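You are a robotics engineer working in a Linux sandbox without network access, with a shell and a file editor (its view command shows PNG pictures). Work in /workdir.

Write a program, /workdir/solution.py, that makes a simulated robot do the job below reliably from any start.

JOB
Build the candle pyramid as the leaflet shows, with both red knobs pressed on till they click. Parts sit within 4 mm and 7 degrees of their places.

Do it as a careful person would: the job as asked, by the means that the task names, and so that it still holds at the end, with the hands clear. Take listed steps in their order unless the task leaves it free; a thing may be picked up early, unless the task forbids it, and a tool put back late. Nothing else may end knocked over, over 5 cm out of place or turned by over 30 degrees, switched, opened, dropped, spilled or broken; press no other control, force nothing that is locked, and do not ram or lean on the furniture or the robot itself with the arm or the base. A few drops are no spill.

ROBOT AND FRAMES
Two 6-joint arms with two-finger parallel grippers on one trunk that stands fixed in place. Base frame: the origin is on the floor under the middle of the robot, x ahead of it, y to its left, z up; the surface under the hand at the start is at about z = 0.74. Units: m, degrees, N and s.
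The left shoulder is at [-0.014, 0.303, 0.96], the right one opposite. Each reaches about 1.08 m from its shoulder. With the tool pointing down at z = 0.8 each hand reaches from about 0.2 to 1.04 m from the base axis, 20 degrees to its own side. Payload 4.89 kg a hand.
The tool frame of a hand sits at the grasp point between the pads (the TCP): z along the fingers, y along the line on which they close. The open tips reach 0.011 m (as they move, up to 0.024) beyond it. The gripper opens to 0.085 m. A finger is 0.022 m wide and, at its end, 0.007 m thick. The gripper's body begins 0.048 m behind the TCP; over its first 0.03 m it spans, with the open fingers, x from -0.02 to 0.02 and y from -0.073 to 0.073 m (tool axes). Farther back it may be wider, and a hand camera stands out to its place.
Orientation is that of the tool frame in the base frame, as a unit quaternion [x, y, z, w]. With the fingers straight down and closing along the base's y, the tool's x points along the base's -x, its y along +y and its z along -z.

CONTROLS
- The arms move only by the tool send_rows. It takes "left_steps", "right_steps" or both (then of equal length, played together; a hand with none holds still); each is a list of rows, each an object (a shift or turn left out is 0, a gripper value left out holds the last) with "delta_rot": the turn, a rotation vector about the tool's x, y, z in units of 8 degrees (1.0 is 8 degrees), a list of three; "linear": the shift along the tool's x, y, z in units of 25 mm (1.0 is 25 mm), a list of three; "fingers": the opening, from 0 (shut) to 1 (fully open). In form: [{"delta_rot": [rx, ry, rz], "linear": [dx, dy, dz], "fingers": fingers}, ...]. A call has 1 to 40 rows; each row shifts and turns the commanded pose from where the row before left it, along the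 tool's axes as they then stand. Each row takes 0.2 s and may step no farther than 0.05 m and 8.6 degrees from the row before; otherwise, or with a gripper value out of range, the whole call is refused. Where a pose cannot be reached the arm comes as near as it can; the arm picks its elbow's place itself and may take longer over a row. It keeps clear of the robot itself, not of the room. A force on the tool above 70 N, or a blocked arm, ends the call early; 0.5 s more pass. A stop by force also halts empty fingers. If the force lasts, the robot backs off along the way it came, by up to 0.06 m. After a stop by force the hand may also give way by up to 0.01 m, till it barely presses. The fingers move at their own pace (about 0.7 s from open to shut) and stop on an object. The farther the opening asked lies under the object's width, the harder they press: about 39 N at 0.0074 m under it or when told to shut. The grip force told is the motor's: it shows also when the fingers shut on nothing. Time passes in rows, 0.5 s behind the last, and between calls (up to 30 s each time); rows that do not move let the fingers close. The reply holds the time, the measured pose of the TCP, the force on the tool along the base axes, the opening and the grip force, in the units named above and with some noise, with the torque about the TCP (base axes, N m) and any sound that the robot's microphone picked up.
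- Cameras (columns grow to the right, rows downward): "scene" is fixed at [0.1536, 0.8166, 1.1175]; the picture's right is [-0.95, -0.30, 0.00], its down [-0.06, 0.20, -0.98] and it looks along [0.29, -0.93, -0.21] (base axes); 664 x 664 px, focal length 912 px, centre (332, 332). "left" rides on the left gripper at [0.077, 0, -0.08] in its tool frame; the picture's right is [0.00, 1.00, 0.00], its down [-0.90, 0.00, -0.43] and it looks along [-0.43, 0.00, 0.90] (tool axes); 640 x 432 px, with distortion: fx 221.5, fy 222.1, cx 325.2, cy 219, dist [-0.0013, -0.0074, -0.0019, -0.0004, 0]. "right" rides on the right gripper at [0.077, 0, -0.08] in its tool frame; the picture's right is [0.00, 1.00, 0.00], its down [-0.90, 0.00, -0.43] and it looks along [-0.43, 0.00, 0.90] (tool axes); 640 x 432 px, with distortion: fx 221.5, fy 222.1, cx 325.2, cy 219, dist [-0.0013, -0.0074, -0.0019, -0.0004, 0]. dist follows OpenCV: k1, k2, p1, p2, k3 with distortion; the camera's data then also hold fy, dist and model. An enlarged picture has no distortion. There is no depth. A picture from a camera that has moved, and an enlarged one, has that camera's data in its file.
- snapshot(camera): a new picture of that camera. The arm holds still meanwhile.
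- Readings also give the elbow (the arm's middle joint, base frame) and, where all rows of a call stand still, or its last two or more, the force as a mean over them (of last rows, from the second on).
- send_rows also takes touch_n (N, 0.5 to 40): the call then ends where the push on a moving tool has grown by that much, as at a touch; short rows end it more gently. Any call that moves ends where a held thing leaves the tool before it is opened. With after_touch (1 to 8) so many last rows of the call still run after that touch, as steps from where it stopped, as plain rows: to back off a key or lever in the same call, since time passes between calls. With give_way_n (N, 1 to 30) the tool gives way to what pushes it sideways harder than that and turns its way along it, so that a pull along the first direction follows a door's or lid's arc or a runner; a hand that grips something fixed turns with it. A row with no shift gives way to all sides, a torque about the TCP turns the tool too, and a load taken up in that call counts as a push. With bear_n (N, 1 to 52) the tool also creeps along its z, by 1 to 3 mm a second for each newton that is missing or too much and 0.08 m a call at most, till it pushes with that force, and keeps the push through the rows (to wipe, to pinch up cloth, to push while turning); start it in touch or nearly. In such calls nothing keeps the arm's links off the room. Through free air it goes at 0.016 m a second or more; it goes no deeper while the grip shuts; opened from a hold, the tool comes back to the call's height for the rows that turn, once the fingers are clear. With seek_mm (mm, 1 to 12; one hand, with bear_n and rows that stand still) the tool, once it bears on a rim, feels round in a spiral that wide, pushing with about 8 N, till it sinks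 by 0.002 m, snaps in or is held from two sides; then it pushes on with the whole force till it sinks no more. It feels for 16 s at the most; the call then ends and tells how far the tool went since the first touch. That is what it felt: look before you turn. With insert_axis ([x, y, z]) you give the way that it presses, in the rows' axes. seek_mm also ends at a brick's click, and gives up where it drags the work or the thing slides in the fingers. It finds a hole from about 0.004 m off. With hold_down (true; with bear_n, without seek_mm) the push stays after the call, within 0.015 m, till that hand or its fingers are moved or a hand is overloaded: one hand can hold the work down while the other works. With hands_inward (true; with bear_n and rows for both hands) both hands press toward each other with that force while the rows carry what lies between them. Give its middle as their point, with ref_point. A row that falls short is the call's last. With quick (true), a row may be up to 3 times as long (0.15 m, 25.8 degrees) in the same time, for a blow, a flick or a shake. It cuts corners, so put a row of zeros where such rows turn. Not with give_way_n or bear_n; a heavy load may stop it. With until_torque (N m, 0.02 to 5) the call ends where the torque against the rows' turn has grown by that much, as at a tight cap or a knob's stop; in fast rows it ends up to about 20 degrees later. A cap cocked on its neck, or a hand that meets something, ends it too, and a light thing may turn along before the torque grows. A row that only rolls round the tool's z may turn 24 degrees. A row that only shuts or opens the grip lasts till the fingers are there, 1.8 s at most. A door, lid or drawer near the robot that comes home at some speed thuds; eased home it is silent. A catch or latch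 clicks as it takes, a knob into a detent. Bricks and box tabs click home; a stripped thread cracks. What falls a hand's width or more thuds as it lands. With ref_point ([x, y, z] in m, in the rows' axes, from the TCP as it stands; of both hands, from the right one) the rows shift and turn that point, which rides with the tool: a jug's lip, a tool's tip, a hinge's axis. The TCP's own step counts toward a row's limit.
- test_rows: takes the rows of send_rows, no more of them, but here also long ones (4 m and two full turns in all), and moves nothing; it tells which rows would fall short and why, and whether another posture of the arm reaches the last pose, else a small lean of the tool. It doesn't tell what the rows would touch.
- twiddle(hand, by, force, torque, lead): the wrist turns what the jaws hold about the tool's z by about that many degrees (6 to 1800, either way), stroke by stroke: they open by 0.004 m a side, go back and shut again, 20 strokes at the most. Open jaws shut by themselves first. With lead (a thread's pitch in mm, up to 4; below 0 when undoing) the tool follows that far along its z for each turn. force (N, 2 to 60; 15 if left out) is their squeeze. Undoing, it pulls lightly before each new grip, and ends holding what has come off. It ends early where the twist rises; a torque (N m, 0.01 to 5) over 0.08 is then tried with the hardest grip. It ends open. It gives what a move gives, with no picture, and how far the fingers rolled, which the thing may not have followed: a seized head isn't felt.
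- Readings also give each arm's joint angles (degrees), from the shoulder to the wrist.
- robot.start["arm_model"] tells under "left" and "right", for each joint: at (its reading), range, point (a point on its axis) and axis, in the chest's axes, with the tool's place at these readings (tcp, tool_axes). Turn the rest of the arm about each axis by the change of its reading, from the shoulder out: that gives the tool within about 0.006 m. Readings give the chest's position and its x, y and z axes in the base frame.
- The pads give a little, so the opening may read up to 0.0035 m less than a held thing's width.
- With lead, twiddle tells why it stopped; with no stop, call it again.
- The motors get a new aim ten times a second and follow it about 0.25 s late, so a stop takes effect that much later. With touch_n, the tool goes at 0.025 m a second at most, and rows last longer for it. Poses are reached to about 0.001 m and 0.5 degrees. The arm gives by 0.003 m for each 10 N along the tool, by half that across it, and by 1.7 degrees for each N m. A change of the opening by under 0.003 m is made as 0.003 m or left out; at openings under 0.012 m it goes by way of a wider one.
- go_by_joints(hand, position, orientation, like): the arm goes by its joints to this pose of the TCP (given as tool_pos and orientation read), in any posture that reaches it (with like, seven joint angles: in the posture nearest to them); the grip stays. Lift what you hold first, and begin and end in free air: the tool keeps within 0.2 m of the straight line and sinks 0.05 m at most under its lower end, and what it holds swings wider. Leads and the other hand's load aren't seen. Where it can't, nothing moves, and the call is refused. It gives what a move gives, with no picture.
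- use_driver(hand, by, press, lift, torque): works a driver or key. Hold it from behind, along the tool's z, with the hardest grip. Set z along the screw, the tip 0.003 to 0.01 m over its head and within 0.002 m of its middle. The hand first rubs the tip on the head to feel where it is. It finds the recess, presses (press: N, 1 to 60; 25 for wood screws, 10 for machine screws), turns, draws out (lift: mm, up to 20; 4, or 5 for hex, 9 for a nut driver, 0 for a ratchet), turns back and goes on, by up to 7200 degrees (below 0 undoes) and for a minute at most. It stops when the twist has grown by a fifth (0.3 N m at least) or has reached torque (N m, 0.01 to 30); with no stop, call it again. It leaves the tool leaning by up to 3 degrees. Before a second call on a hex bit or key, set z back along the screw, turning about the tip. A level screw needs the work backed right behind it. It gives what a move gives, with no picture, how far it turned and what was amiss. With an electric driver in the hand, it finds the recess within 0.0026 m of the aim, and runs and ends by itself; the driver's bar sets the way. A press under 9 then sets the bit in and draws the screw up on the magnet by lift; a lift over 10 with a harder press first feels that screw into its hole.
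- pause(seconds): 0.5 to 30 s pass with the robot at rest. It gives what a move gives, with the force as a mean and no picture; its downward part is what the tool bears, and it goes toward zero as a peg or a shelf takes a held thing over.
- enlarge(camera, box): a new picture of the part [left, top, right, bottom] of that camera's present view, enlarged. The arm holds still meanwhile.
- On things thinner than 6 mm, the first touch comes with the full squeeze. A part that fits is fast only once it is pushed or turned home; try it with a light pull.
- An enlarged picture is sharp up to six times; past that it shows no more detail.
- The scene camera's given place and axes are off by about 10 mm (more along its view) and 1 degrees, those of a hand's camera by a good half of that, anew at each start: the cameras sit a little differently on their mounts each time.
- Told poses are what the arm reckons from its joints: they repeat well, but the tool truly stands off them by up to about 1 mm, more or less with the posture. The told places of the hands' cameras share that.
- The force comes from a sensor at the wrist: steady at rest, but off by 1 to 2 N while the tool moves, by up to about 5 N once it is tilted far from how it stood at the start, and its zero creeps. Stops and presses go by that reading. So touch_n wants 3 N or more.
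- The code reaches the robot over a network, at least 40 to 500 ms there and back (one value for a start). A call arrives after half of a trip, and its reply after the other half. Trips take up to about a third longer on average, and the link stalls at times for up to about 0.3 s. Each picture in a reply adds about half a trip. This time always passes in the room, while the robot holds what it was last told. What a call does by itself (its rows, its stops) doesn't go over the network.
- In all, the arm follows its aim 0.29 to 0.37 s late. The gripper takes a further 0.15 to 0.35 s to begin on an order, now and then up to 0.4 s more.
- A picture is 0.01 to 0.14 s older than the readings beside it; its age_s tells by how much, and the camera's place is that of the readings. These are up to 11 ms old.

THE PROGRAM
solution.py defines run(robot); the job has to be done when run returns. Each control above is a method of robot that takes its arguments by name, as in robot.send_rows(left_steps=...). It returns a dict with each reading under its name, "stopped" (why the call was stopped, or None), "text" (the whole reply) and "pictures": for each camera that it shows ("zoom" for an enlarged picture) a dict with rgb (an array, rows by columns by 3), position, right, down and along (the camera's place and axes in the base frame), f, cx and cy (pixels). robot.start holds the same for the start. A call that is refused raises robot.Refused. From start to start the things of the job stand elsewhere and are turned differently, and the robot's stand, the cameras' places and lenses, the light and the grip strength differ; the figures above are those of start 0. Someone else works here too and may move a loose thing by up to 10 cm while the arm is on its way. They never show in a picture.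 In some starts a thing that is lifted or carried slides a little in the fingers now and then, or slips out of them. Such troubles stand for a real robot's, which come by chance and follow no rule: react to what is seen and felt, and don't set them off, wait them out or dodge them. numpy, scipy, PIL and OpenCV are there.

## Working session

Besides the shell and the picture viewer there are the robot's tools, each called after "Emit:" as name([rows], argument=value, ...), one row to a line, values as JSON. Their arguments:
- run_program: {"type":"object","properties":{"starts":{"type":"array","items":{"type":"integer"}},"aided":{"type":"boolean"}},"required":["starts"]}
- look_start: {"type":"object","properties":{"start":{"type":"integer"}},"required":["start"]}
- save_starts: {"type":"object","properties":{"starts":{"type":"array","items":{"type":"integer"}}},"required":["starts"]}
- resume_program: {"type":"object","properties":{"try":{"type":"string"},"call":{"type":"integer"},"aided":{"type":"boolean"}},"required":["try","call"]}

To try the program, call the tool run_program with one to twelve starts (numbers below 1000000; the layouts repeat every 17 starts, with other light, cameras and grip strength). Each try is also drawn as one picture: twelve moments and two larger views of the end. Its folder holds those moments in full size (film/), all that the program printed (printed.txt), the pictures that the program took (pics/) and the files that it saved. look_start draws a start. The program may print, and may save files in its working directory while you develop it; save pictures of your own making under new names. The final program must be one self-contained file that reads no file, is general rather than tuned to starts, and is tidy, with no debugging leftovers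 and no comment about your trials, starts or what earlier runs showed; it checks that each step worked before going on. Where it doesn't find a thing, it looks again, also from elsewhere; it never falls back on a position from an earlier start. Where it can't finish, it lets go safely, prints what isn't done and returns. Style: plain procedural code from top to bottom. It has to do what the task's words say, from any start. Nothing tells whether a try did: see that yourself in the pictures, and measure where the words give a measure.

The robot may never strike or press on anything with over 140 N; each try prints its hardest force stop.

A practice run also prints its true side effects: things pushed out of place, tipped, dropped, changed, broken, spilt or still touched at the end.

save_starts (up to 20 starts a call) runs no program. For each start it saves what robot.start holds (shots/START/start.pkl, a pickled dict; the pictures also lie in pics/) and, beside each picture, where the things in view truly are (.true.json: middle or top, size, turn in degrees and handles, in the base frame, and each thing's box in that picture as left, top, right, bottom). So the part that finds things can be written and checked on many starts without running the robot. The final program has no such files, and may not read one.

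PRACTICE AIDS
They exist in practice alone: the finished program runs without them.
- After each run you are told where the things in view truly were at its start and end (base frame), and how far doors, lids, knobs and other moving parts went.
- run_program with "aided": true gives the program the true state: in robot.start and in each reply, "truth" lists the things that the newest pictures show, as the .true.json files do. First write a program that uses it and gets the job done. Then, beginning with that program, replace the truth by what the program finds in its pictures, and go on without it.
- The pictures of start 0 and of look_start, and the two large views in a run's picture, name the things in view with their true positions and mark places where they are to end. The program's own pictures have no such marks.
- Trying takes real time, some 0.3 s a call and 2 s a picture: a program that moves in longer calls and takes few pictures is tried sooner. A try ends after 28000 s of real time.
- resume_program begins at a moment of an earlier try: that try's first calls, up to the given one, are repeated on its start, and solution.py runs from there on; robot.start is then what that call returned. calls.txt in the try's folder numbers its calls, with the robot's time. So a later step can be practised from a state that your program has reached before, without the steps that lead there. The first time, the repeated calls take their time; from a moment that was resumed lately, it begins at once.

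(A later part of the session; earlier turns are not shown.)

```bash
cd /workdir/dev; cat d_see.py e_find.py
```

```text
# ---------------------------------------------------------------- pictures

def as_view(hand, picture):
    tool = reading[hand]['pose']
    return dict(hand=hand, tool=tool, camera=tool @ mount[hand], width=reading[hand]['width'], f=picture['f'],
                centre=np.array([picture['cx'], picture['cy']]) - 0.5, size=np.array(picture['rgb'].shape[1::-1]),
                image=cv2.GaussianBlur(picture['rgb'].astype(np.float32), (0, 0), 0.7) + 8)


def project(view, points):
    local = carry(inv(view['camera']), points)
    return view['centre'] + view['f'] * local[..., :2] / np.maximum(local[..., 2:], 0.01)


def box_round(hand, tool, points, margin):
    """The corners of the part of a hand camera's picture that shows these points."""
    local, size = carry(inv(tool @ mount[hand]), points), lens[hand]['size']
    depth = np.maximum(local[:, 2:], 0.03)
    pixels, pad = lens[hand]['centre'] + lens[hand]['f'] * local[:, :2] / depth, lens[hand]['f'] * margin / np.median(depth)
    low = np.clip(pixels.min(0) - pad, 0, size - 60)
    return low, np.clip(pixels.max(0) + pad, low + 60, size)


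def look(robot, hand, points=None, thing=None, margin=0.012):
    """An undistorted picture from a hand's camera: all of its view, or enlarged on these points of a thing."""
    box = ((0, 0), lens[hand]['size']) if points is None else box_round(hand, reading[hand]['pose'], points, margin)
    view = as_view(hand, robot.enlarge(camera=hand, box=np.ravel(box).astype(int).tolist())['pictures']['zoom'])
    view['near'] = depth_map(view, [part for part in parts if part is not thing and (points is not None or 'hand' in part)])
    return view


def foreseen(hand, tool, points, thing):
    """The share of a thing's points that the camera would see with the tool at this pose."""
    low, high = box_round(hand, tool, points, 0.01)
    view = dict(tool=tool, camera=tool @ mount[hand], width=reading[hand]['width'], f=3 * lens[hand]['f'],
                centre=3 * (lens[hand]['centre'] - low), size=np.int32(3 * (high - low)))
    others = [dict(part, pose=tool @ part['grip']) if part.get('hand') == hand else part for part in parts if part is not thing]
    view['near'] = depth_map(view, others)
    return in_sight(view, points).mean()


def aimed(point, distance, axes):
    """The tool pose with these axes whose camera looks at the point from this far."""
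    return frame(point - axes @ (distance * CAMERA[:3, 2] + CAMERA[:3, 3]), axes)


def sample(image, pixels):
    flat = pixels.reshape(-1, pixels.shape[-2], 2).astype(np.float32)
    values = cv2.remap(image, flat, None, cv2.INTER_LINEAR, borderMode=cv2.BORDER_REPLICATE)
    return values.reshape(pixels.shape[:-1] + image.shape[2:])


def depth_map(view, others=()):
    """How near the view's own gripper and the other things are, at a quarter of the picture's size."""
    balls = hand_balls(round(view['width'], 3)).copy()
    balls[:, :3] = carry(view['tool'], balls[:, :3])
    skins = [carry(thing['pose'], SKIN[thing['kind']][::2]) for thing in others]
    balls = np.vstack([balls] + [np.column_stack([skin, np.full(len(skin), 2 * MM)]) for skin in skins])
    depth, pixels = carry(inv(view['camera']), balls[:, :3])[:, 2], project(view, balls[:, :3]) / 4
    size = view['f'] * balls[:, 3] / np.maximum(depth, 0.01) / 4
    near = np.full(view['size'][::-1] // 4 + 1, 9, np.float32)
    shown = np.flatnonzero((depth > 0.04) & (abs(pixels - view['size'] / 8) < view['size'] / 8 + size[:, None]).all(1))
    for i in shown[np.argsort(-depth[shown])]:
        cv2.circle(near, (round(pixels[i, 0]), round(pixels[i, 1])), int(size[i] + 1), float(depth[i]), -1)
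    return near


def in_sight(view, points):
    pixels, depth = project(view, points), carry(inv(view['camera']), points)[:, 2]
    inside = (pixels > 5).all(1) & (pixels < view['size'] - 6).all(1) & (depth > 0.04)
    cells = np.where(inside[:, None], pixels / 4 + 0.5, 0).astype(int)
    x, y, z = carry(inv(view['tool']), points).T
    pinched = (abs(abs(y) - view['width'] / 2) < 0.0015) & (abs(x) < 0.012) & (abs(z) < 0.026)
    return inside & ~pinched & (view['near'][cells[:, 1], cells[:, 0]] > depth - 0.004)


# ---------------------------------------------------------------- fitting a shape to the edges in pictures

MIX = np.array([[1 / 3, 1 / 3, 1 / 3], [2, -2, 0], [0, 1.5, -1.5]], np.float32)


def edge_profiles(view, pixels, normals, reach):
    """Offsets along each normal, and how sharply brightness and colour change there."""
    offsets = np.arange(-np.ceil(reach) - 3, np.ceil(reach) + 3.1, 0.5)
    line, along = pixels[:, None] + offsets[:, None] * normals[:, None], normals[:, None, ::-1] * [1, -1]
    profile = np.mean([sample(view['image'], line + k * along) for k in (-1.5, 0, 1.5)], axis=0)
    slope = 2 * ndimage.gaussian_filter1d(profile, 1.5, axis=1, order=1) / ndimage.gaussian_filter1d(profile, 8, axis=1)
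    return offsets, np.linalg.norm(slope @ MIX.T, axis=2)


def contour(thing, pose, view, anchor):
    """The visible edge points of a thing, their pixels and normals, and their shift for a nudge of the anchor."""
    curves = outline(thing['kind'], carry(inv(pose), view['camera'][:3, 3]) / MM)
    points = carry(pose, curves[:, :3] * MM)
    shown = in_sight(view, points) & (points[:, 2] > thing.get('floor', 0))
    points, tangents = points[shown], curves[shown, 3:] @ pose[:3, :3].T
    pixels = project(view, points)
    normals = unit(project(view, points + 1e-4 * tangents) - pixels)[:, ::-1] * [1, -1]
    moves = [np.tile(axis, (len(points), 1)) for axis in anchor[:3, :3].T]
    moves += [np.cross(axis, points - anchor[:3, 3]) for axis in anchor[:3, :3].T]
    slopes = np.column_stack([((project(view, points + 1e-5 * m) - pixels) * normals).sum(1) / 1e-5 for m in moves])
    return pixels, normals, slopes


def edge_peaks(offsets, strength, reach):
    """For each profile the offset and strength of the sharpest edge near its middle."""
    rated = np.sqrt(strength) * np.exp(-0.5 * (offsets / reach) ** 2)
    crest = (strength[:, 1:-1] > strength[:, :-2]) & (strength[:, 1:-1] >= strength[:, 2:])
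    best, rows = (rated[:, 1:-1] * crest).argmax(1) + 1, np.arange(len(strength))
    a, b, c = (strength[rows, best + k] for k in (-1, 0, 1))
    return offsets[best] + 0.25 * np.clip((c - a) / np.maximum(2 * b - a - c, 1e-9), -1, 1), b


def fit(thing, views, slack, anchor=None):
    """Moves a thing's pose onto the edges in the views; returns it and the share of its outline that was found.

    slack is how far off the pose may be, in mm along and degrees about the axes of the anchor.
    """
    anchor = thing['pose'] if anchor is None else anchor
    sigma, local = np.r_[np.multiply(slack[:3], MM), np.radians(slack[3:])] + 1e-7, inv(anchor) @ thing['pose']

    def contours(step):
        moved = nudged(anchor, step)
        found = [(view, *contour(thing, moved @ local, view, moved)) for view in views]
        return [c for c in found if len(c[1]) >= 8]

    def refine(step, reaches):
        share = 0.0
        for reach in reaches:
            found = contours(step)
            if not found:
                return 0.0, step
            peaks = [edge_peaks(*edge_profiles(view, pixels, normals, reach), reach) for view, pixels, normals, _ in found]
            (miss, strength), slopes = np.hstack(peaks), np.vstack([c[3] for c in found])
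            trust, change = np.clip((strength - 0.012) / 0.03, 0, 1), np.zeros(6)
            for _ in range(4):
                weight = trust / (1 + ((miss - slopes @ change) / (0.3 * reach)) ** 2) ** 2 / 4
                normal = slopes.T @ (weight[:, None] * slopes) + np.diag(sigma ** -2)
                change = np.linalg.solve(normal, slopes.T @ (weight * miss) - step / sigma ** 2)
            step, share = step + change, np.mean(trust * (abs(miss - slopes @ change) < 1.0))
        return share, step

    # Many random poses are rated on the edge profiles, and the best few are refined.
    trials, rating = np.random.default_rng(0).normal(size=(3000, 6)) * sigma, np.zeros(3000)
    trials[0], blur = 0, 1.5
    for view, pixels, normals, slopes in contours(np.zeros(6)):
        shifts = trials @ slopes.T
        reach = min(60, np.percentile(abs(shifts), 99) + 2)
        offsets, strength = edge_profiles(view, pixels, normals, reach)
        blur = max(blur, reach / 10)
        strength = ndimage.maximum_filter1d(np.minimum(strength, 0.08), int(reach / 5) + 1, axis=1)
        cells = np.clip(np.round((shifts - offsets[0]) * 2), 0, len(offsets) - 1).astype(int)
        rating += ndimage.gaussian_filter1d(strength, reach / 10 + 1, axis=1)[np.arange(len(pixels)), cells].sum(1)
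    starts = [trials[0], *trials[np.argsort(-rating)[:4]]]
    step = max((refine(start, (2 * blur, 1.4 * blur, blur, 2)) for start in starts), key=lambda result: result[0])[1]
    share, step = refine(step, (2, 1.5, 1.5))
    return nudged(anchor, step) @ local, share


# ---------------------------------------------------------------- finding things by their colours

CELL = 0.0025


def tints(image):
    """Log brightness, red over green, and green over blue."""
    r, g, b = cv2.split(np.log(image))
    return cv2.merge([(r + g + b) / 3, r - g, g - b])


def learn_table_colour(hand, views):
    """Takes the table's colour in this hand's camera from a ring round the base."""
    ring = carry(world['base'], np.vstack([circle(0, 0, -20, r, 60)[:, :3] for r in (112, 120, 128)]) * MM)
    seen = [sample(tints(view['image']), project(view, ring)[None])[0, in_sight(view, ring)] for view in views]
    table_colour[hand] = np.median(np.vstack(seen), 0)
    for view in views:
        view.pop('colours', None)


def colours(view):
    """For each pixel how much it is of each of the colours, and last whether the gripper leaves it free."""
    if 'colours' not in view:
        light, red, yellow = cv2.split(tints(view['image']) - table_colour[view['hand']])

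        def over(value, low, high):
            return np.clip((value - low) / (high - low), 0, 1)
        free = np.uint8(view['near'] > 1)
        if 'leaflet' in world:
            sheet = carry(world['leaflet'], SKIN['leaflet'])
            sheet = project(view, sheet[carry(inv(view['camera']), sheet)[:, 2] > 0.02]) / 4
            if len(sheet):
                cv2.fillConvexPoly(free, cv2.convexHull(np.int32(sheet)), 0)
        free = cv2.erode(free, np.ones((3, 3), np.uint8))
        free = cv2.resize(free, None, fx=4, fy=4)[:light.shape[0], :light.shape[1]]
        layers = [over(red - yellow, 0.2, 0.5) * over(red, 0.25, 0.45),
                  over(red, -0.15, -0.35) * over(yellow, -0.2, -0.05),
                  over(red, 0.08, 0.15) * over(yellow, 0.08, 0.17) * over(red - yellow, 0.3, 0.15),
                  over(red + yellow, -0.04, -0.12) * over(red, -0.25, -0.15) * over(light, -0.75, -0.45),
                  over(light, -0.6, -1.0) * over(abs(red + 0.08), 0.3, 0.2) * over(yellow, 0.05, -0.05),
                  over(yellow, 0.04, 0.1) * over(red, 0.15, 0.1) * over(red, -0.1, -0.02) * over(yellow, 0.45, 0.35),
                  over(yellow - red, 0.3, 0.5) * over(red, -0.15, -0.05),
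                  over(abs(red), 0.07, 0.04) * over(abs(yellow), 0.08, 0.05) * over(abs(light), 0.9, 0.6), np.ones_like(red)]
        view['colours'] = cv2.merge([np.float32(layer * free) for layer in layers])
    return view['colours']


def atlas(views, centre, half):
    """A square of the table, on which level slices through the views are drawn as they are needed."""
    return dict(views=views, corner=np.subtract(centre[:2], half), size=int(2 * half / CELL), slices={})


def level_slice(chart, z):
    """The colours that the views show, on average, at each point of the chart at this height."""
    level = round(z / 0.004)
    if level not in chart['slices']:
        total = np.zeros((chart['size'], chart['size'], 9), np.float32)
        for view in chart['views']:
            back = inv(view['camera'])
            lens = np.array([[view['f'], 0, view['centre'][0]], [0, view['f'], view['centre'][1]], [0, 0, 1]])
            plane = lens @ np.column_stack([back[:3, 1] * CELL, back[:3, 0] * CELL, carry(back, [*chart['corner'], level * 0.004])])
            steps = np.arange(chart['size'])
            depth = np.float32(plane[2, 2] + plane[2, 0] * steps + plane[2, 1] * steps[:, None])
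            seen = cv2.warpPerspective(colours(view), plane, total.shape[:2], flags=cv2.INTER_LINEAR | cv2.WARP_INVERSE_MAP)
            total += seen * (depth > 0.05)[..., None]
        chart['slices'][level] = np.uint8(255 * total[..., :8] / (total[..., 8:] + 0.1 * len(chart['views']))).transpose(2, 0, 1).copy()
    return chart['slices'][level]


def marks(points, colour, weight):
    """Points (mm) of a pattern that should have a colour, or with a weight below zero should not."""
    return [(*point[:3], colour, weight / len(points)) for point in points]


def match(chart, pattern, attitudes, allowed=None, count=1):
    """The best places for a pattern of marks in any of the attitudes, as (score, pose), best first."""
    pattern, size = np.array(pattern), chart['size']
    best, which = np.zeros((size, size), np.float32), np.zeros((size, size), int)
    for k, attitude in enumerate(attitudes):
        score = np.zeros((size, size), np.float32)
        for point, (colour, weight) in zip(carry(attitude, pattern[:, :3] * MM), pattern[:, 3:]):
            i, j = np.round(point[:2] / CELL).astype(int)
            layer = level_slice(chart, max(point[2], TABLE))[int(colour), max(i, 0):size + min(i, 0), max(j, 0):size + min(j, 0)]
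            score[max(-i, 0):size - max(i, 0), max(-j, 0):size - max(j, 0)] += np.float32(weight / 255) * layer
        if allowed is not None:
            score *= allowed[k]
        which[score > best] = k
        best = np.maximum(best, score)
    found = []
    for _ in range(count):
        i, j = np.unravel_index(best.argmax(), best.shape)
        found.append((float(best[i, j]), shifted(attitudes[which[i, j]], [*(chart['corner'] + CELL * np.array([i, j])), 0])))
        cv2.circle(best, (int(j), int(i)), 8, 0, -1)
    return found


def covered(chart, things, margin=0.0):
    """The cells of the chart that lie under these things."""
    mask = np.zeros((chart['size'], chart['size']), np.uint8)
    for thing in things:
        cells = (carry(thing['pose'], SKIN[thing['kind']])[:, :2] - chart['corner']) / CELL
        cv2.fillConvexPoly(mask, cv2.convexHull(np.int32(cells[:, ::-1] + 0.5)), 1)
    return cv2.dilate(mask, disc(margin)) > 0


def disc(radius):
    return cv2.getStructuringElement(cv2.MORPH_ELLIPSE, (2 * round(radius / CELL) + 1,) * 2)


def brightness(views, pose, holes, z):
    """How bright the views are where a thing at this pose has its holes."""
    points = carry(pose, np.array([(x + dx, y + dy, z) for x, y in holes for dx, dy, _ in regular(4, 1.5, 0)]) * MM)
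    seen = np.vstack([sample(view['image'], project(view, points)[None])[0, in_sight(view, points)] for view in views])
    return seen.mean() if len(seen) else np.inf


def find_base(views):
    """The base's pose as these views show it, or None."""
    chart = atlas(views, [0.6, 0], 0.6)
    rim = regular(8, 82, 0, 22.5)
    rough = marks(rim + regular(4, 62, 0, 90), ORANGE, 1) + marks(regular(16, 118, -20), ORANGE, -1)
    score, pose = match(chart, rough, [frame(BASE * Z)])[0]
    if score < 0.25:
        return None
    cups = [(x + dx, y + dy, 1) for x, y in CUPS for dx, dy, _ in regular(4, 11, 0)]
    pattern = marks(cups, BRASS, 1) + marks([(0, 72, 0), (0, -72, 0), (82, 0, 0), (-82, 0, 0)], ORANGE, 0.3)
    score, pose = match(atlas(views, pose[:3, 3], 0.12), pattern, [frame(BASE * Z, turn(Z, a)) for a in range(0, 90, 3)])[0]
    off = heading(pose[:3, 0]) - heading(world.get('base', pose)[:3, 0])
    starts = [spun(pose, wrap(off, 90) - off)] if built('turntable') else [spun(pose, wrap(off + a, 180) - off) for a in (0, 90)]
    fits = [fit(dict(kind='base', pose=start), views, (3, 3, 3, 0.3, 0.3, 1.5)) for start in starts]
    pose, share = min(fits, key=lambda result: brightness(views, result[0], POSTS, 0))
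    log('  find base', score, share, pose[:3, 3], heading(pose[:3, 0]))
    return pose if share > 0.3 else None


def find_furnishings(views):
    """Finds the leaflet and the two peg boards."""
    middle, up, across = world['base'][:3, 3], unit(LEAFLET[3] - LEAFLET[0]), np.linspace(-190, 190, 7)
    rim = [y * Y + 10 * up for y in across] + [y * Y + h * up for y in (-195, 195) for h in (50, 90, 130)]
    beside = [(-14, y, 0) for y in across] + [y * Y + h * up for y in (-228, 228) for h in (10, 50, 90)]
    attitudes = [frame(TABLE * Z, turn(Z, heading(middle) + a)) for a in range(-90, 90, 3)]
    score, pose = match(atlas(views, middle, 0.55), marks(rim, WHITE, 1) + marks(beside, WHITE, -1), attitudes)[0]
    log('leaflet', score)
    if score > 0.5:
        world['leaflet'] = fit(dict(kind='leaflet', pose=pose), views, (4, 4, 0, 0, 1, 1.5))[0]
    for view in views:
        view.pop('colours', None)
    chart = atlas(views, middle, 0.55)
    for kind, (a, b) in PLATE.items():
        pattern = marks(lines(rectangle(a - 8, b - 8, 0), 6), PALE, 1) + marks(lines(rectangle(a + 10, b + 10, -10), 6), PALE, -1)
        score, pose = match(chart, pattern, [frame(BOARD * Z, turn(Z, a)) for a in range(0, 180, 3)])[0]
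        pose, share = fit(dict(kind=kind, pose=pose), views, (3, 3, 0, 0, 0, 1.5))
        log(kind, score, share)
        if score > 0.3 and share > 0.4:
            world[kind] = pose


def spine(*heights):
    return [z * Z for z in heights]


def rings(radius, *heights):
    return [point for z in heights for point in regular(4 if radius < 30 else 12, radius, z, 45)]


COUNT = {'turntable': 1, 'beam': 1, 'candle': 4, 'knob': 2, 'wheel': 1, 'spindle': 1, 'pillar': 2, 'tree': 1, 'snowman': 1}
SUNK = {'turntable': 10, 'candle': 11, 'pillar': 10, 'spindle': 11, 'tree': 7, 'snowman': 7}
FIGURES = ('tree', 'snowman')
PERIOD = {'turntable': 180, 'beam': 180, 'wheel': 36}
RESTS = {'tree': [(99, 15), (60, 20)], 'snowman': [(99, 15), (60, 20)], 'candle': [(90, 10)], 'pillar': [(90, 5)],
         'spindle': [(90, 3)], 'turntable': [(13, 45)], 'beam': [(0, 4)], 'knob': [(0, 360)], 'wheel': [(0, 360)]}
PATTERN = {
    'turntable': marks(rings(42, 19), WHITE, 0.7) + marks(spine(25, 32), ORANGE, 0.3) + marks(rings(62, 19), WHITE, -0.7),
    'beam': marks([(x, y, 9) for x in (-80, -50, -20, 20, 50, 80) for y in (-7, 7)], GREEN, 1)
    + marks([(x, y, 6) for x in (-70, 0, 70) for y in (-22, 22)] + [(-95, 0, 6), (95, 0, 6)], GREEN, -1),
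    'wheel': marks(rings(6, 20, 28, 36), ORANGE, 0.7) + marks(rings(60, 10), PALE, 0.3) + marks(rings(32, 15) + spine(70, 80, 90), ORANGE, -0.7),
    'candle': marks(rings(3, 16, 30, 42, 54), RED, 1) + marks(rings(16, 20, 45), RED, -0.7),
    'knob': marks(rings(7, 6, 14), RED, 1) + marks(rings(20, 9), RED, -0.5) + marks(spine(44, 52), RED, -0.7),
    'pillar': marks(rings(5, 20, 45, 65, 85, 105), ORANGE, 1) + marks(rings(19, 30, 70, 100), ORANGE, -1),
    'spindle': marks(spine(*range(16, 140, 12)), ORANGE, 1) + marks(rings(10, 30, 70, 110), ORANGE, -1),
    'tree': marks(rings(7, 17) + rings(4, 31) + spine(38, 44), GREEN, 0.75) + marks(spine(4, 8), ORANGE, 0.25)
    + marks(rings(21, 18) + rings(15, 44) + spine(-4, 2, 64), GREEN, -0.5),
    'snowman': marks(rings(6, 17) + spine(24, 37), WHITE, 0.6) + marks(spine(47, 50), BLACK, 0.25) + marks(spine(3, 5), ORANGE, 0.15)
    + marks(rings(21, 18) + rings(17, 38) + spine(-4, 50, 62), WHITE, -0.7)}


def resting(kind, slant, ground):
    """A part's pose when its axis is so far off the vertical, its middle over the origin and its lowest point on the ground."""
    pose = frame(axes=turn(Y, slant)) @ frame(-middle_of(kind))
    return raised(pose, ground - carry(pose, SKIN[kind])[:, 2].min())


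def attitudes_of(kind):
    """The ways in which a part usually stands or lies, each with the height of the ground."""
    found = [(frame((BOARD - SUNK[kind] * MM) * Z), BOARD)] if kind in SUNK else []
    for ground, (slant, step) in itertools.product((TABLE, BOARD), RESTS[kind]):
        pose = resting(kind, slant, ground)
        found += [(frame(axes=turn(Z, a)) @ pose, ground) for a in range(0, 360, step)]
    return found


def middle_of(kind):
    return SKIN[kind][:, 2].max() / 2 * Z


def sway(kind, slack):
    """The turn about its middle that moves a part's ends by one and a half times the slack (mm)."""
    return np.degrees(1.5 * slack * MM / np.linalg.norm(SKIN[kind] - middle_of(kind), axis=1).max())


def loose_part(kind, pose):
    """A record of a part; its floor is the height under which it is hidden in a hole."""
    return dict(kind=kind, pose=pose, floor=(pose[2, 3] + SUNK[kind] * MM) * (tilt(pose) < 8) if kind in SUNK else 0)


def slabs():
    return [dict(kind=kind, pose=world[kind]) for kind in ('base', *PLATE) if kind in world]


def table_top(chart):
    """The cells of the chart that are on the table: the outline round all bare wood that adjoins the slabs."""
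    wood = cv2.morphologyEx(np.uint8(level_slice(chart, TABLE)[BARE] > 150), cv2.MORPH_OPEN, disc(0.008))
    labels = cv2.connectedComponents(wood | covered(chart, slabs(), 0.025))[1]
    cells = np.argwhere(np.isin(labels, labels[covered(chart, slabs())]))
    return cv2.dilate(cv2.fillConvexPoly(0 * wood, cv2.convexHull(np.int32(cells[:, ::-1])), 1), disc(0.01)) > 0


def find_loose(chart, kind, count):
    """Up to so many parts of a kind, at places that no known part takes up."""
    taken = [part for part in parts if not part.get('hand') and ('seat' not in part or kind in ('wheel', 'pillar', 'spindle'))]
    free, high = table_top(chart) & ~covered(chart, taken, 0.005), covered(chart, slabs())
    if kind in ('wheel', 'pillar', 'spindle'):
        free &= ~covered(chart, slabs()[:1])
    trust = free * 0.6 ** sum(covered(chart, [part]) for part in mistaken if part['kind'] == kind)
    masks = {TABLE: trust * ~high, BOARD: trust * cv2.dilate(np.uint8(high), disc(0.005))}
    attitudes, grounds = zip(*attitudes_of(kind))
    found = match(chart, PATTERN[kind], attitudes, [masks[ground] for ground in grounds], count)
    log('  found', kind, [(round(score, 2), carry(pose, middle_of(kind)).round(3).tolist(), round(tilt(pose))) for score, pose in found])
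    return [loose_part(kind, pose) for score, pose in found if score > 0.25]


def find_cloth(chart):
    """Points all through the room that a green cloth may take up."""
    green = np.uint8(level_slice(chart, TABLE + 0.008)[GREEN] > 130) & ~covered(chart, parts, 0.003)
    region = cv2.dilate(cv2.morphologyEx(green, cv2.MORPH_OPEN, disc(0.018)), disc(0.025)) & ~covered(chart, parts, 0.003)
    points = []
    for z in np.arange(TABLE + 0.004, 0.88, 0.008):
        layers = level_slice(chart, z).astype(int)
        cells = 2 * np.argwhere((region & (layers[GREEN] > 60) & (layers[GREEN] + layers[WHITE] > 170))[::2, ::2])
        points.append(np.column_stack([chart['corner'] + CELL * cells, np.full(len(cells), z)]))
    return np.vstack(points)


def refit(part, views, slack):
    """A part's pose from views of it, and the share of its outline found; it may be some slack (mm) off."""
    kind, lean, spin = part['kind'], sway(part['kind'], slack), 4 * (part['kind'] in PERIOD)

    def fitted(start):
        thing = dict(part, pose=start)
        free = fit(thing, views, (slack, slack, slack, lean, lean, spin), start @ frame(middle_of(kind)))
        level = fit(thing, views, (slack, slack, 0.7, 1, 1, spin)) if tilt(start) < 8 else free
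        return level if level[1] > free[1] - 0.08 else free
    starts = [spun(part['pose'], a) for a in ((0, 9, 18, -9) if kind == 'wheel' else (0,))]
    if kind == 'turntable' and 'seat' not in part:
        pose = fitted(part['pose'])[0]
        starts = [min((spun(pose, a) for a in range(-90, 90, 2)), key=lambda p: brightness(views, p, NICHES, 19))]
    return max(map(fitted, starts), key=lambda result: result[1])


def find_near(part, views):
    """Searches close views for a part in any attitude; gives a new record of it and the share of its outline found."""
    kind, step = part['kind'], min(15, int(2 * sway(part['kind'], 4)))
    chart = atlas(views, carry(part['pose'], middle_of(kind)), np.linalg.norm(SKIN[kind] - middle_of(kind), axis=1).max() + 0.035)
    groups = [[pose for pose, _ in attitudes_of(kind) if (tilt(pose) < 1) == upright] for upright in (True, False)]
    for slant in range(0, 45 if kind in PERIOD else 181, step):
        poses = [resting(kind, slant, TABLE + height) for height in np.arange(0.002, 0.06, 0.008)]
        groups.append([frame(axes=turn(Z, a)) @ pose for pose in poses for a in range(0, 360, step)])
    found = [match(chart, PATTERN[kind], group)[0] for group in groups if group]
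    poses = [pose for score, pose in found if score > max(0.15, 0.75 * max(result[0] for result in found))]
    if kind in ('candle', 'pillar'):
        poses += [pose @ frame(2 * middle_of(kind), turn(X, 180)) for pose in poses if tilt(pose) > 45]
    fits = [refit(loose_part(kind, pose), views, 3) for pose in poses]
    log('   near', round(max(r[0] for r in found), 2), sorted([(round(float(s), 2), round(tilt(p))) for p, s in fits])[::-1][:5])
    pose, share = max(fits, key=lambda result: result[1], default=(part['pose'], 0))
    return loose_part(kind, pose), share


def find_all(views):
    """Takes stock of the furnishings and of all parts that are not yet built in."""
    find_furnishings(views)
    chart = atlas(views, world['base'][:3, 3], 0.55)
    for kind, count in COUNT.items():
        for part in find_loose(chart, kind, count - sum(part['kind'] == kind for part in parts)):
            if tilt(part['pose']) < 8:
                part['pose'] = refit(part, views, 2.5)[0]
            parts.append(part)
    world['cloth'] = find_cloth(chart)
    bare = (level_slice(chart, TABLE)[BARE] > 100) & table_top(chart)
    bare = cv2.morphologyEx(np.uint8(bare | covered(chart, slabs() + parts, 0.02)), cv2.MORPH_CLOSE, disc(0.01))
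    world['table'] = chart['corner'] + 4 * CELL * np.argwhere(cv2.erode(bare, disc(0.045), borderValue=0)[::4, ::4])
```

```bash
cd /workdir/dev; cat f_plan.py g_start.py h_work.py
```

```text
# ---------------------------------------------------------------- routes and grasps

# For each kind: where along its axis it is gripped (from, best, to), its width there, how far the finger tips
# pass that point, and the height on the part under which the tips must not go (all mm).
GRIP = {'tree': (15, 17, 19, 26, 8, 6), 'snowman': (16, 18, 20, 25, 8, 6), 'candle': (35, 45, 53, 14, 12, 20),
        'pillar': (89, 98, 106, 18, 12, 20), 'spindle': (100, 118, 132, 8, 15, 30), 'turntable': (25, 30, 35, 22, 8, 20.5),
        'wheel': (27, 32, 36, 18, 7.5, 23), 'knob': (10, 11, 12, 24, 7, 3), 'beam': (6, 6, 9, 24, 4, 1.5)}


def obstacles(without=None, cloth=False):
    things = [dict(kind=kind, pose=world[kind]) for kind in ('base', 'leaflet', *PLATE) if kind in world]
    things += [part for part in parts if part is not without and not part.get('hand')]
    points = [carry(thing['pose'], SKIN[thing['kind']]) for thing in things]
    return cKDTree(np.vstack(points + [world['cloth']] * cloth))


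def laden_balls(hand, width):
    """The gripper, and what it holds, as balls in the tool frame."""
    balls, part = hand_balls(round(width, 3)), held(hand)
    if part:
        points = carry(part['grip'], SKIN[part['kind']][::7])
        balls = np.vstack([balls, np.column_stack([points, np.full(len(points), MM)])])
    return balls


def gaps(hand, pose, balls, tree):
    """How far each of the balls, and of the arm's lower links, is from the table and the things on it."""
    links = posture(hand, pose)[2]
    centres, radii = np.vstack([carry(pose, balls[:, :3]), links[:, :3]]), np.r_[balls[:, 3], links[:, 3]]
    distance = np.minimum(centres[:, 2] - TABLE, radii + 0.02)
    for group, bound in ((radii < 0.012, 0.032), (radii >= 0.012, 0.08)):
        distance[group] = np.minimum(distance[group], tree.query(centres[group], distance_upper_bound=bound)[0])
    return distance - radii


def ways(hand, start, goal):
    """Ways from start to goal as corner poses: the direct one, then up, across and down. A load is kept low."""
    yield [start, goal]
    path, swerves = (goal - start)[:3, 3] * [1, 1, 0], (0, 0.07, -0.07, 0.15, -0.15)
    aside = np.cross(Z, unit(path)) if np.linalg.norm(path) > 0.05 else toward(heading(start[:3, 3] - shoulder[hand]))
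    options = itertools.product((0, 0.02, 0.04, 0.07, 0.1, 0.14, 0.19), swerves, swerves)
    for rise, first, last in sorted(options, key=lambda way: way[0] + (0.2 if held(hand) else 0.8) * (abs(way[1]) + abs(way[2]))):
        a, b = (within_reach(hand, raised(pose, max(start[2, 3], goal[2, 3]) + rise - pose[2, 3])) for pose in (start, goal))
        leg = route(hand, a, b, 0.02)
        bends = [within_reach(hand, shifted(leg[k], swerve * aside)) for k, swerve in ((len(leg) // 8, first), (-1 - len(leg) // 8, last)) if swerve]
        if all(reachable(hand, bend, -0.003) for bend in bends):
            yield [start, a, *bends, b, goal]


def fly(robot, hand, goal, width=None):
    """Goes to a pose by the mildest way that is clear of everything."""
    tree, balls = obstacles(cloth=True), laden_balls(hand, max(reading[hand]['width'], width or 0))
    ends, narrow = min(gaps(hand, pose, balls, tree).min() for pose in (command[hand], goal)), []
    for corners in ways(hand, command[hand], goal):
        level, gap = corners[1:-1] or corners, np.inf
        for pose in itertools.chain(level, *(route(hand, a, b, 0.012) for a, b in zip(level, level[1:]))):
            gap = min(gap, gaps(hand, pose, balls, tree).min())
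            if gap < 0.002:
                break
        poses = [pose for a, b in zip(corners, corners[1:]) if not np.allclose(a, b, atol=1e-5) for pose in route(hand, a, b) + [b]] or [goal]
        if gap < (min(0.014, ends - 0.001) if len(corners) == 2 and ends > 0.007 else 0.014):
            narrow += [(gap, poses)] * bool(gap > 0.002)
        elif passable(robot, hand, poses):
            break
    else:
        poses = next((way for _, way in sorted(narrow, key=lambda way: -way[0]) if passable(robot, hand, way)), None)
    if poses is None:
        raise Trouble(f'the {hand} hand has no clear way')
    if held(hand) and len(corners) > 2: log('   carry', [np.round(c[:3, 3], 2).tolist() for c in corners])
    send(robot, hand, poses, width=width)


def parking(hand):
    swing = np.clip(heading(world['base'][:3, 3] - shoulder[hand]) - 65 * SIDE[hand], -55, 30)
    return frame([*(shoulder[hand] + 0.42 * toward(swing))[:2], 1.06], pointing(swing))


def park(robot, hand):
    if apart(command[hand], parking(hand)) > 0.03:
        fly(robot, hand, parking(hand))


def make_room(robot, hand):
    """Parks the other arm."""
    park(robot, other(hand))


def opening(kind):
    return (GRIP[kind][3] + 12) * MM


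def plain_grip(kind, slant):
    """A part's pose in the tool, when the tool is so many degrees off its axis (above zero, with the camera high)."""
    _, place, _, width, bite, lowest = GRIP[kind]
    axes = turn(Y, 180 - slant)
    corner = place - bite * abs(axes[2, 2]) - 11 * abs(axes[0, 2])
    return frame((finger_reach(width * MM) - bite * MM) * Z, axes) @ frame(-(place + max(0, lowest - corner)) * MM * Z)


def firmness(kind, grip):
    """How far (mm) inside the pads' edges they touch the part."""
    low, _, high, width, _, _ = GRIP[kind]
    x, _, z = carry(grip, np.linspace(low, high, 15)[:, None] * MM * Z).T / MM
    return np.minimum(11 - abs(x), finger_reach(width * MM) / MM - z).max()


def risk(hand, pose, kind, rise, tree, cloth):
    """A rating of the way straight down to a pose with the fingers a little open; infinite where it cannot be gone."""
    if not (reachable(hand, pose) and reachable(hand, raised(pose, rise), 0.002)):
        return np.inf
    balls = hand_balls(round(opening(kind), 3))
    (_, pitch, _, roll), stretch, links = posture(hand, pose)
    needed = np.where(np.r_[balls[:, 3], links[:, 3]] > 0.0045, 0.005, 0.0007)
    total = 25 * max(0, stretch - 0.77) + 0.01 * max(0, abs(roll) - 130)
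    for height in np.arange(0, rise, 0.012):
        gap = gaps(hand, raised(pose, height), balls, tree) - needed
        if gap.min() < 0:
            return np.inf
        total += 0.03 * (np.maximum(0, 1 - gap / 0.01) ** 2).sum()
    if cloth.n:
        total += 0.05 * (cloth.query(carry(pose, balls[:, :3]), distance_upper_bound=0.045)[0] < balls[:, 3] + 0.004).sum()
    return total


def rise_for(kind, pose, tool):
    """How far the tool has to rise for the finger tips to be well over a part."""
    tips = carry(tool, hand_balls(round(opening(kind), 3))[:, :3])[:, 2].min()
    return max(0.03, carry(pose, SKIN[kind])[:, 2].max() + 0.012 - tips)


def turns_for(kind):
    """The turns about its own axis with which a part may go into its seat."""
    return np.arange(0, 360, PERIOD.get(kind, 15))


def placing_risk(hand, kind, grip, seat, depth, spare, tree, cloth):
    tool = seat @ inv(grip)
    return risk(hand, raised(tool, spare), kind, max(rise_for(kind, seat, tool), depth + 0.015), tree, cloth)


def choose_turn(part, seat, depth):
    """The turn with which the held part is best put into its seat."""
    hand, kind, tree, cloth = part['hand'], part['kind'], obstacles(), cKDTree(world['cloth'])

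    def cost(turned):
        rating = placing_risk(hand, kind, part['grip'], spun(seat, turned), depth, 0.001, tree, cloth)
        if rating == np.inf:
            rating = 5 + placing_risk(hand, kind, part['grip'], spun(seat, turned), depth, 0.005, tree, cloth)
        return rating + 0.002 * posture_change(hand, spun(seat, turned) @ inv(part['grip']))
    least, turned = min((cost(turned), turned) for turned in part['turned'] + turns_for(kind))
    if least == np.inf:
        raise Trouble(f'the {kind} cannot be put in as it lies in the fingers')
    return turned


def choose_grasp(part, seat, depth, limit=np.inf, hands=HANDS):
    """The best way to take a part so that it can be put straight into a seat: hand, grip, and both tool poses."""
    kind, pose, best = part['kind'], part['pose'], dict(cost=limit)
    tree, cloth = obstacles(part), cKDTree(world['cloth'])
    tips = hand_balls(GRIP[kind][3] * MM)
    tips = np.vstack([balls[balls[:, 2] > 0.012] for balls in (tips, hand_balls(round(opening(kind), 3)))])
    if tilt(pose) < 30:
        spins = np.arange(0, 360, 180 if kind == 'beam' else 15)
    else:
        spins = heading(pose[2, :3]) + np.array([0, 12, -12, 25, -25, 180, 192, 168, 205, 155])
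    effort = {a: 0.00035 * ((tilt(pose) - a) ** 2 + (tilt(seat) - a) ** 2) + 0.004 * a for a in np.arange(0, 100, 7.5)}
    slants = [sign * a for a in sorted(effort, key=effort.get) for sign in ((-1, 1) if a else (1,)) if abs(tilt(seat) - a) < 70]
    for slant, hand in itertools.product(slants, hands):
        rough = effort[abs(slant)] + 0.3 * (apart(command[hand], parking(hand)) < 0.03)
        places = {}
        for spin in spins:
            tool = spun(pose, spin) @ inv(plain_grip(kind, slant))
            if rough > best['cost'] or tool[2, 2] > -0.4 or not reachable(hand, tool):
                continue
            for _ in range(5):
                tool = raised(tool, max(0, 0.0013 - gaps(hand, tool, tips, tree).min()))
            grip, rise = inv(tool) @ pose, rise_for(kind, pose, tool)
            firm = firmness(kind, grip)
            cost = rough + 0.25 * max(0, 6.5 - firm) ** 2 + 0.002 * posture_change(hand, tool)
            cost += sum(0.7 for tried in failed if tried[:2] == (kind, hand) and (tried[2] * tool)[:3, :3].sum() > 2.7)
            if firm > 2 and cost < best['cost']:
                cost += risk(hand, tool, kind, rise, tree, cloth)
            if firm <= 2 or cost >= best['cost']:
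                continue
            for turned in turns_for(kind) - spin * (kind not in PERIOD):
                key = (round(turned + spin) % 360, *np.round(grip[:3, 3], 3))
                if key not in places:
                    places[key] = placing_risk(hand, kind, grip, spun(seat, turned), depth, 0.003 if kind in FIGURES else 0.001, tree, cloth)
                if cost + places[key] < best['cost']:
                    best = dict(cost=cost + places[key], hand=hand, grip=grip, pick=tool, rise=rise, turned=turned, slant=slant, firm=firm)
    return best if 'hand' in best else None


def resting_places(part):
    """Poses in which a part can be laid down on a clear spot of the table, nearest to the base first."""
    kind, things = part['kind'], obstacles(part, cloth=True).data
    room = cKDTree(things[:, :2]).query(world['table'])[0] - np.linalg.norm(SKIN[kind] - middle_of(kind), axis=1).max()
    spots = sorted(world['table'][room > 0.025], key=lambda spot: np.linalg.norm(spot - world['base'][:2, 3]))
    chosen = []
    for spot in spots:
        if len(chosen) < 5 and all(np.linalg.norm(spot - earlier) > 0.07 for earlier in chosen):
            chosen.append(spot)
    attitude = resting(kind, RESTS[kind][0][0], TABLE)
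    return [frame([*spot, 0], turn(Z, a)) @ attitude for spot in chosen for a in range(0, 360, 30)]


def choose_relay(part, seat, depth, limit):
    """A pose on the table from which a part is much easier to put into its seat, and the way to lay it there."""
    best = None, None
    for rest in resting_places(part):
        kept, part['pose'] = part['pose'], rest
        onward = choose_grasp(part, seat, depth, min(limit, 3))
        part['pose'] = kept
        plan = onward and choose_grasp(part, rest, 0, limit - onward['cost'])
        if plan:
            best, limit = (rest, plan), plan['cost'] + onward['cost'] - 0.3
            if plan['cost'] < 1.3:
                break
    return best


def posture_change(hand, pose):
    return abs(posture(hand, pose)[0] - posture(hand, command[hand])[0])[1:].sum()


# ---------------------------------------------------------------- getting the lie of the table

def wake(robot):
    note(robot.start)
    for store in (parts, failed, mistaken, world):
        store.clear()
    world.update(cloth=np.zeros((0, 3)), calibrated=[])
    for hand in HANDS:
        command[hand], mount[hand] = reading[hand]['pose'], CAMERA
        picture = robot.start['pictures'][hand]
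        lens[hand] = dict(f=picture['f'], centre=np.array([picture['cx'], picture['cy']]), size=np.array(picture['rgb'].shape[1::-1]))
        table_colour[hand] = np.float32([4.93, 0.10, 0.14])
        shoulder[hand] = np.add(robot.start['chest position'], robot.start['arm_model'][hand]['point'][0])


def seek_base(robot):
    """Looks for the base from where the hands are, and then from high over each side of the table."""
    for swing, hand in itertools.product((None, 0, 25, -25), HANDS):
        if swing is not None:
            yaw = SIDE[hand] * swing
            fly(robot, hand, frame(shoulder[hand] + 0.4 * toward(yaw) + 0.15 * Z, pointing(yaw, 20)))
        pose = find_base([look(robot, hand)])
        if pose is not None:
            return spun(pose, 180 * (pose[:3, 1] @ pose[:3, 3] < 0))
        if swing is not None:
            fly(robot, hand, frame(shoulder[hand] + 0.4 * X + 0.15 * Z, pointing(0)))
    raise Trouble('the base was not found')


def round_base(robot, hand, sides):
    """Goes to these sides of the base in turn, and gives an enlarged view of it and of what is built from each."""
    middle, things = world['base'][:3, 3], [slabs()[0], *built()]
    points = np.vstack([carry(thing['pose'], SKIN[thing['kind']][::20]) for thing in things])
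    yaw = heading(middle - shoulder[hand]) - 9 * SIDE[hand]
    for roll, lean, distance in sides:
        poses = [aimed(middle, distance + extra, pointing(yaw, lean + more, roll))
                 for more in (0, 10, 20, 30, 40) for extra in (0, 0.04, 0.08, 0.12)]
        poses = [pose for pose in poses if reachable(hand, pose, 0.01) and pose[2, 3] > max(0.925, points[:, 2].max() + 0.05)]
        if poses:
            fly(robot, hand, poses[0])
            yield look(robot, hand, points, margin=0.03)


def calibrate(robot, hand):
    """Looks at the base from several sides and works out how the camera really sits on the hand."""
    seen, sides = [], ((0, 25, 0.34), (-80, 0, 0.27), (-150, 0, 0.30), (0, -15, 0.24), (80, 0, 0.27), (150, 10, 0.30))
    for view in round_base(robot, hand, sides):
        pose = find_base([view])
        if pose is not None:
            world['base'] = fit(dict(kind='base', pose=pose), [view], (1, 1, 2, 0.7, 0.7, 0.3))[0]
            seen.append((view['tool'], inv(view['camera']) @ world['base']))
            learn_table_colour(hand, [view])
    level = frame([*world['base'][:2, 3], BASE], turn(Z, heading(world['base'][:3, 0])))

    def misfit(x):
        base = nudged(level, np.r_[x[6:9], 0, 0, x[9]])
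        errors = [inv(base) @ tool @ nudged(CAMERA, x[:6]) @ local for tool, local in seen]
        errors = [np.r_[e[:3, 3] / 0.00015, Rotation.from_matrix(e[:3, :3]).as_rotvec(degrees=True) / [0.12, 0.12, 0.06]] for e in errors]
        return np.r_[np.ravel(errors), x[:3] / 0.007, x[3:6] / 0.01, x[8] / 0.0005]
    result = least_squares(misfit, np.zeros(10), loss='soft_l1', f_scale=2, x_scale='jac')
    log('mount', hand, len(seen), result.x[:3] / MM, np.degrees(result.x[3:6]), world['base'][:3, 3], heading(world['base'][:3, 0]), np.sqrt(np.mean(result.fun ** 2)))
    if len(seen) < 3 or np.sqrt(np.mean(result.fun ** 2)) > 3.5:
        raise Trouble(f'the views of the {hand} camera do not agree on where the base is')
    mount[hand], world['base'] = nudged(CAMERA, result.x[:6]), nudged(level, np.r_[result.x[6:9], 0, 0, result.x[9]])
    world['calibrated'].append(hand)


def overview(robot, hand, attempt):
    """Whole pictures from above this hand's side of the base, from other places at each attempt."""
    middle, views = world['base'][:3, 3], []
    for angle, far, lean in ((0, 0.06, 0), (30, 0.28, 12), (80, 0.32, 4), (125, 0.26, -8)):
        spot = middle + far * toward(heading(-middle) + SIDE[hand] * angle) + min(attempt, 1) * 0.07 * toward(137 * attempt)
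        yaw = heading(spot - shoulder[hand]) - 10 * SIDE[hand]
        poses = [frame([*(spot - pull * toward(yaw))[:2], 1.05], pointing(yaw, lean + 100 * pull)) for pull in (0, 0.04, 0.08, 0.12, 0.16)]
        poses = [pose for pose in poses if reachable(hand, pose, 0.01)]
        if poses:
            fly(robot, hand, poses[0])
            views.append(look(robot, hand))
    return views


def survey(robot, attempt):
    """Finds the base and makes sure of the cameras; gives views of the whole table."""
    views = []
    if len(world['calibrated']) < 2:
        world['base'] = seek_base(robot)
    for hand in ('right', 'left'):
        make_room(robot, hand)
        if hand not in world['calibrated']:
            calibrate(robot, hand)
        seen = overview(robot, hand, attempt)
        log('overview', hand, [v['n'] for v in seen])
        views += seen
    pose = find_base(views)
    if pose is None:
        raise Trouble('the base was not found')
    if apart(pose, world['base']) > 0.002 or angle_between(pose[:3, 0], world['base'][:3, 0]) > 1:
        move_base(frame([*pose[:2, 3], BASE], turn(Z, heading(pose[:3, 0]))))
    for hand in HANDS:
        learn_table_colour(hand, [view for view in views if view['hand'] == hand])
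    return views


# ---------------------------------------------------------------- measuring from close by

def look_round(robot, hand, near, thing, focus, margin=0.012):
    """Two enlarged pictures of these points of a thing, from either side of a tool pose."""
    tree, balls = obstacles(cloth=True), laden_balls(hand, reading[hand]['width'])
    across = unit(near[:3, 1] * [1, 1, 0])
    ahead, views = np.cross(Z, across), []
    for side in (1, -1):
        best = -1, None
        for forth, aside, up in itertools.product((0, 0.05, -0.05, 0.11, -0.11), (0.04, 0.015), (0, 0.04, 0.09)):
            shift = forth * ahead + side * aside * across + up * Z
            tool = within_reach(hand, shifted(near, shift))
            steepness = 90 - angle_between((tool @ CAMERA)[:3, 3] - focus.mean(0), Z)
            rating = min(steepness, 45) / 60 + 4 * aside - 1.5 * np.linalg.norm(shift)
            if rating + 1 > best[0] and reachable(hand, tool, -0.003) and gaps(hand, tool, balls, tree).min() > 0.008:
                best = max(best, (rating + foreseen(hand, tool, focus, thing), tool), key=lambda option: option[0])
        if best[1] is not None:
            fly(robot, hand, best[1])
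            views.append(look(robot, hand, focus, thing, margin))
    return views


def lookout(hand, part):
    """A tool pose from which the camera has a part before it, with the fingers above all that stands near."""
    middle = carry(part['pose'], middle_of(part['kind']))
    tops = [carry(thing['pose'], SKIN[thing['kind']])[:, 2].max() for thing in parts if apart(thing['pose'], part['pose']) < 0.15]
    yaw, height = heading(middle - shoulder[hand]) - 9 * SIDE[hand], max(tops + [middle[2]]) + 0.045
    poses = [frame([*(middle - (0.03 + 0.003 * lean) * toward(yaw))[:2], height], pointing(yaw, lean)) for lean in (0, 15, 30, -15, 45)]
    return next((pose for pose in poses if reachable(hand, pose, 0.005)), within_reach(hand, poses[2]))


def bare_points(part, low=-1.0):
    """Some points of a part's surface that are not down in a hole, from a height along its axis upward."""
    points = carry(part['pose'], SKIN[part['kind']][SKIN[part['kind']][:, 2] > low][::5])
    return points[points[:, 2] > part.get('floor', 0)]


def inspect(robot, hand, near, part, slack):
    """Looks at a part from two sides, and round about if it has moved, and updates its pose; tells whether it is there."""
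    views = look_round(robot, hand, near, part, bare_points(part), 0.008 + 2 * slack * MM)
    pose, share = refit(part, views, slack)
    found = dict(pose=pose)
    log('  inspect', part['kind'], [v['n'] for v in views], 'share', share, 'moved', (pose - part['pose'])[:3, 3] / MM, 'at', pose[:3, 3], 'tilt', tilt(pose))
    if share < 0.55:
        views = look_round(robot, hand, raised(near, 0.03), part, bare_points(part), 0.045)
        found, share = max((found, share), find_near(part, views), key=lambda result: result[1])
        log('  again', part['kind'], [v['n'] for v in views], 'share', share, 'moved', (found['pose'] - part['pose'])[:3, 3] / MM, 'tilt', tilt(found['pose']))
    if share > 0.4:
        part.update(found)
    return share > 0.4


def measure_base(robot, hand, near, spot):
    base = dict(kind='base', pose=world['base'])
    points = carry(base['pose'], outline('base', 1000 * Z)[:, :3] * MM)
    views = look_round(robot, hand, near, base, points[np.linalg.norm(points - spot, axis=1) < (0.11 if apart(frame(spot), base['pose']) < 0.03 else 0.07)])
    pose, share = fit(base, views, (2, 2, 1, 0.15, 0.15, 1))
    log('  base', [v['n'] for v in views], 'share', share, 'moved', (pose - base['pose'])[:3, 3] / MM, heading(pose[:3, 0]) - heading(base['pose'][:3, 0]), tilt(pose))
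    if share < 0.5:
        raise Trouble('the base is not where it was')
    move_base(pose)


def measure_top(robot, hand, near, rod):
    """The middle of the upper end of a pillar or the spindle."""
    top = 2 * middle_of(rod['kind'])
    views = look_round(robot, hand, near, rod, bare_points(rod, top[2] - 0.045))
    lean = 2 if rod['kind'] == 'spindle' else 0.7
    pose, share = fit(rod, views, (0.5, 0.5, 0.7, lean, lean, 0))
    log('  top', rod['kind'], [v['n'] for v in views], 'share', share, 'moved', (carry(pose, top) - carry(rod['pose'], top)) / MM, 'tilt', tilt(pose))
    if share < 0.3:
        raise Trouble(f"the {rod['kind']} is not where it was")
    rod['pose'] = pose
    return carry(pose, top)


def measure_grip(robot, hand, part):
    """Looks how the part lies in the fingers."""
    kind = part['kind']
    views = [look(robot, hand, carry(part['pose'], SKIN[kind]), part)]
    anchor = spun(part['pose'], heading(part['grip'][1, :3]) - 90) @ frame(GRIP[kind][1] * MM * Z)
    spin = 1 if kind in ('turntable', 'wheel') else 0.1 if kind == 'beam' else 0
    pose, share = fit(part, views, (0.4, 0.4, 0.7, 0.5, 1, 2 * spin), anchor)
    for slack in ((3, 0.4, 4, 2.5, 6, 7 * spin), (5, 0.5, 9, 3, 14, 12 * spin)):
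        loose = fit(part, views, slack, anchor)
        log('   grip', views[0]['n'], share, loose[1])
        if loose[1] > share + 0.04:
            pose, share = loose
        if share > 0.6:
            break
    log('  grip', views[0]['n'], 'share', share, 'shift', (inv(anchor) @ pose @ inv(part['pose']) @ anchor)[:3, 3] / MM, 'foot', (pose - part['pose'])[:3, 3] / MM, 'turn', Rotation.from_matrix((inv(anchor) @ pose @ inv(part['pose']) @ anchor)[:3, :3]).as_rotvec(degrees=True))
    if share > 0.35:
        part.update(pose=pose, grip=inv(reading[hand]['pose']) @ pose)
    return share > 0.35
```

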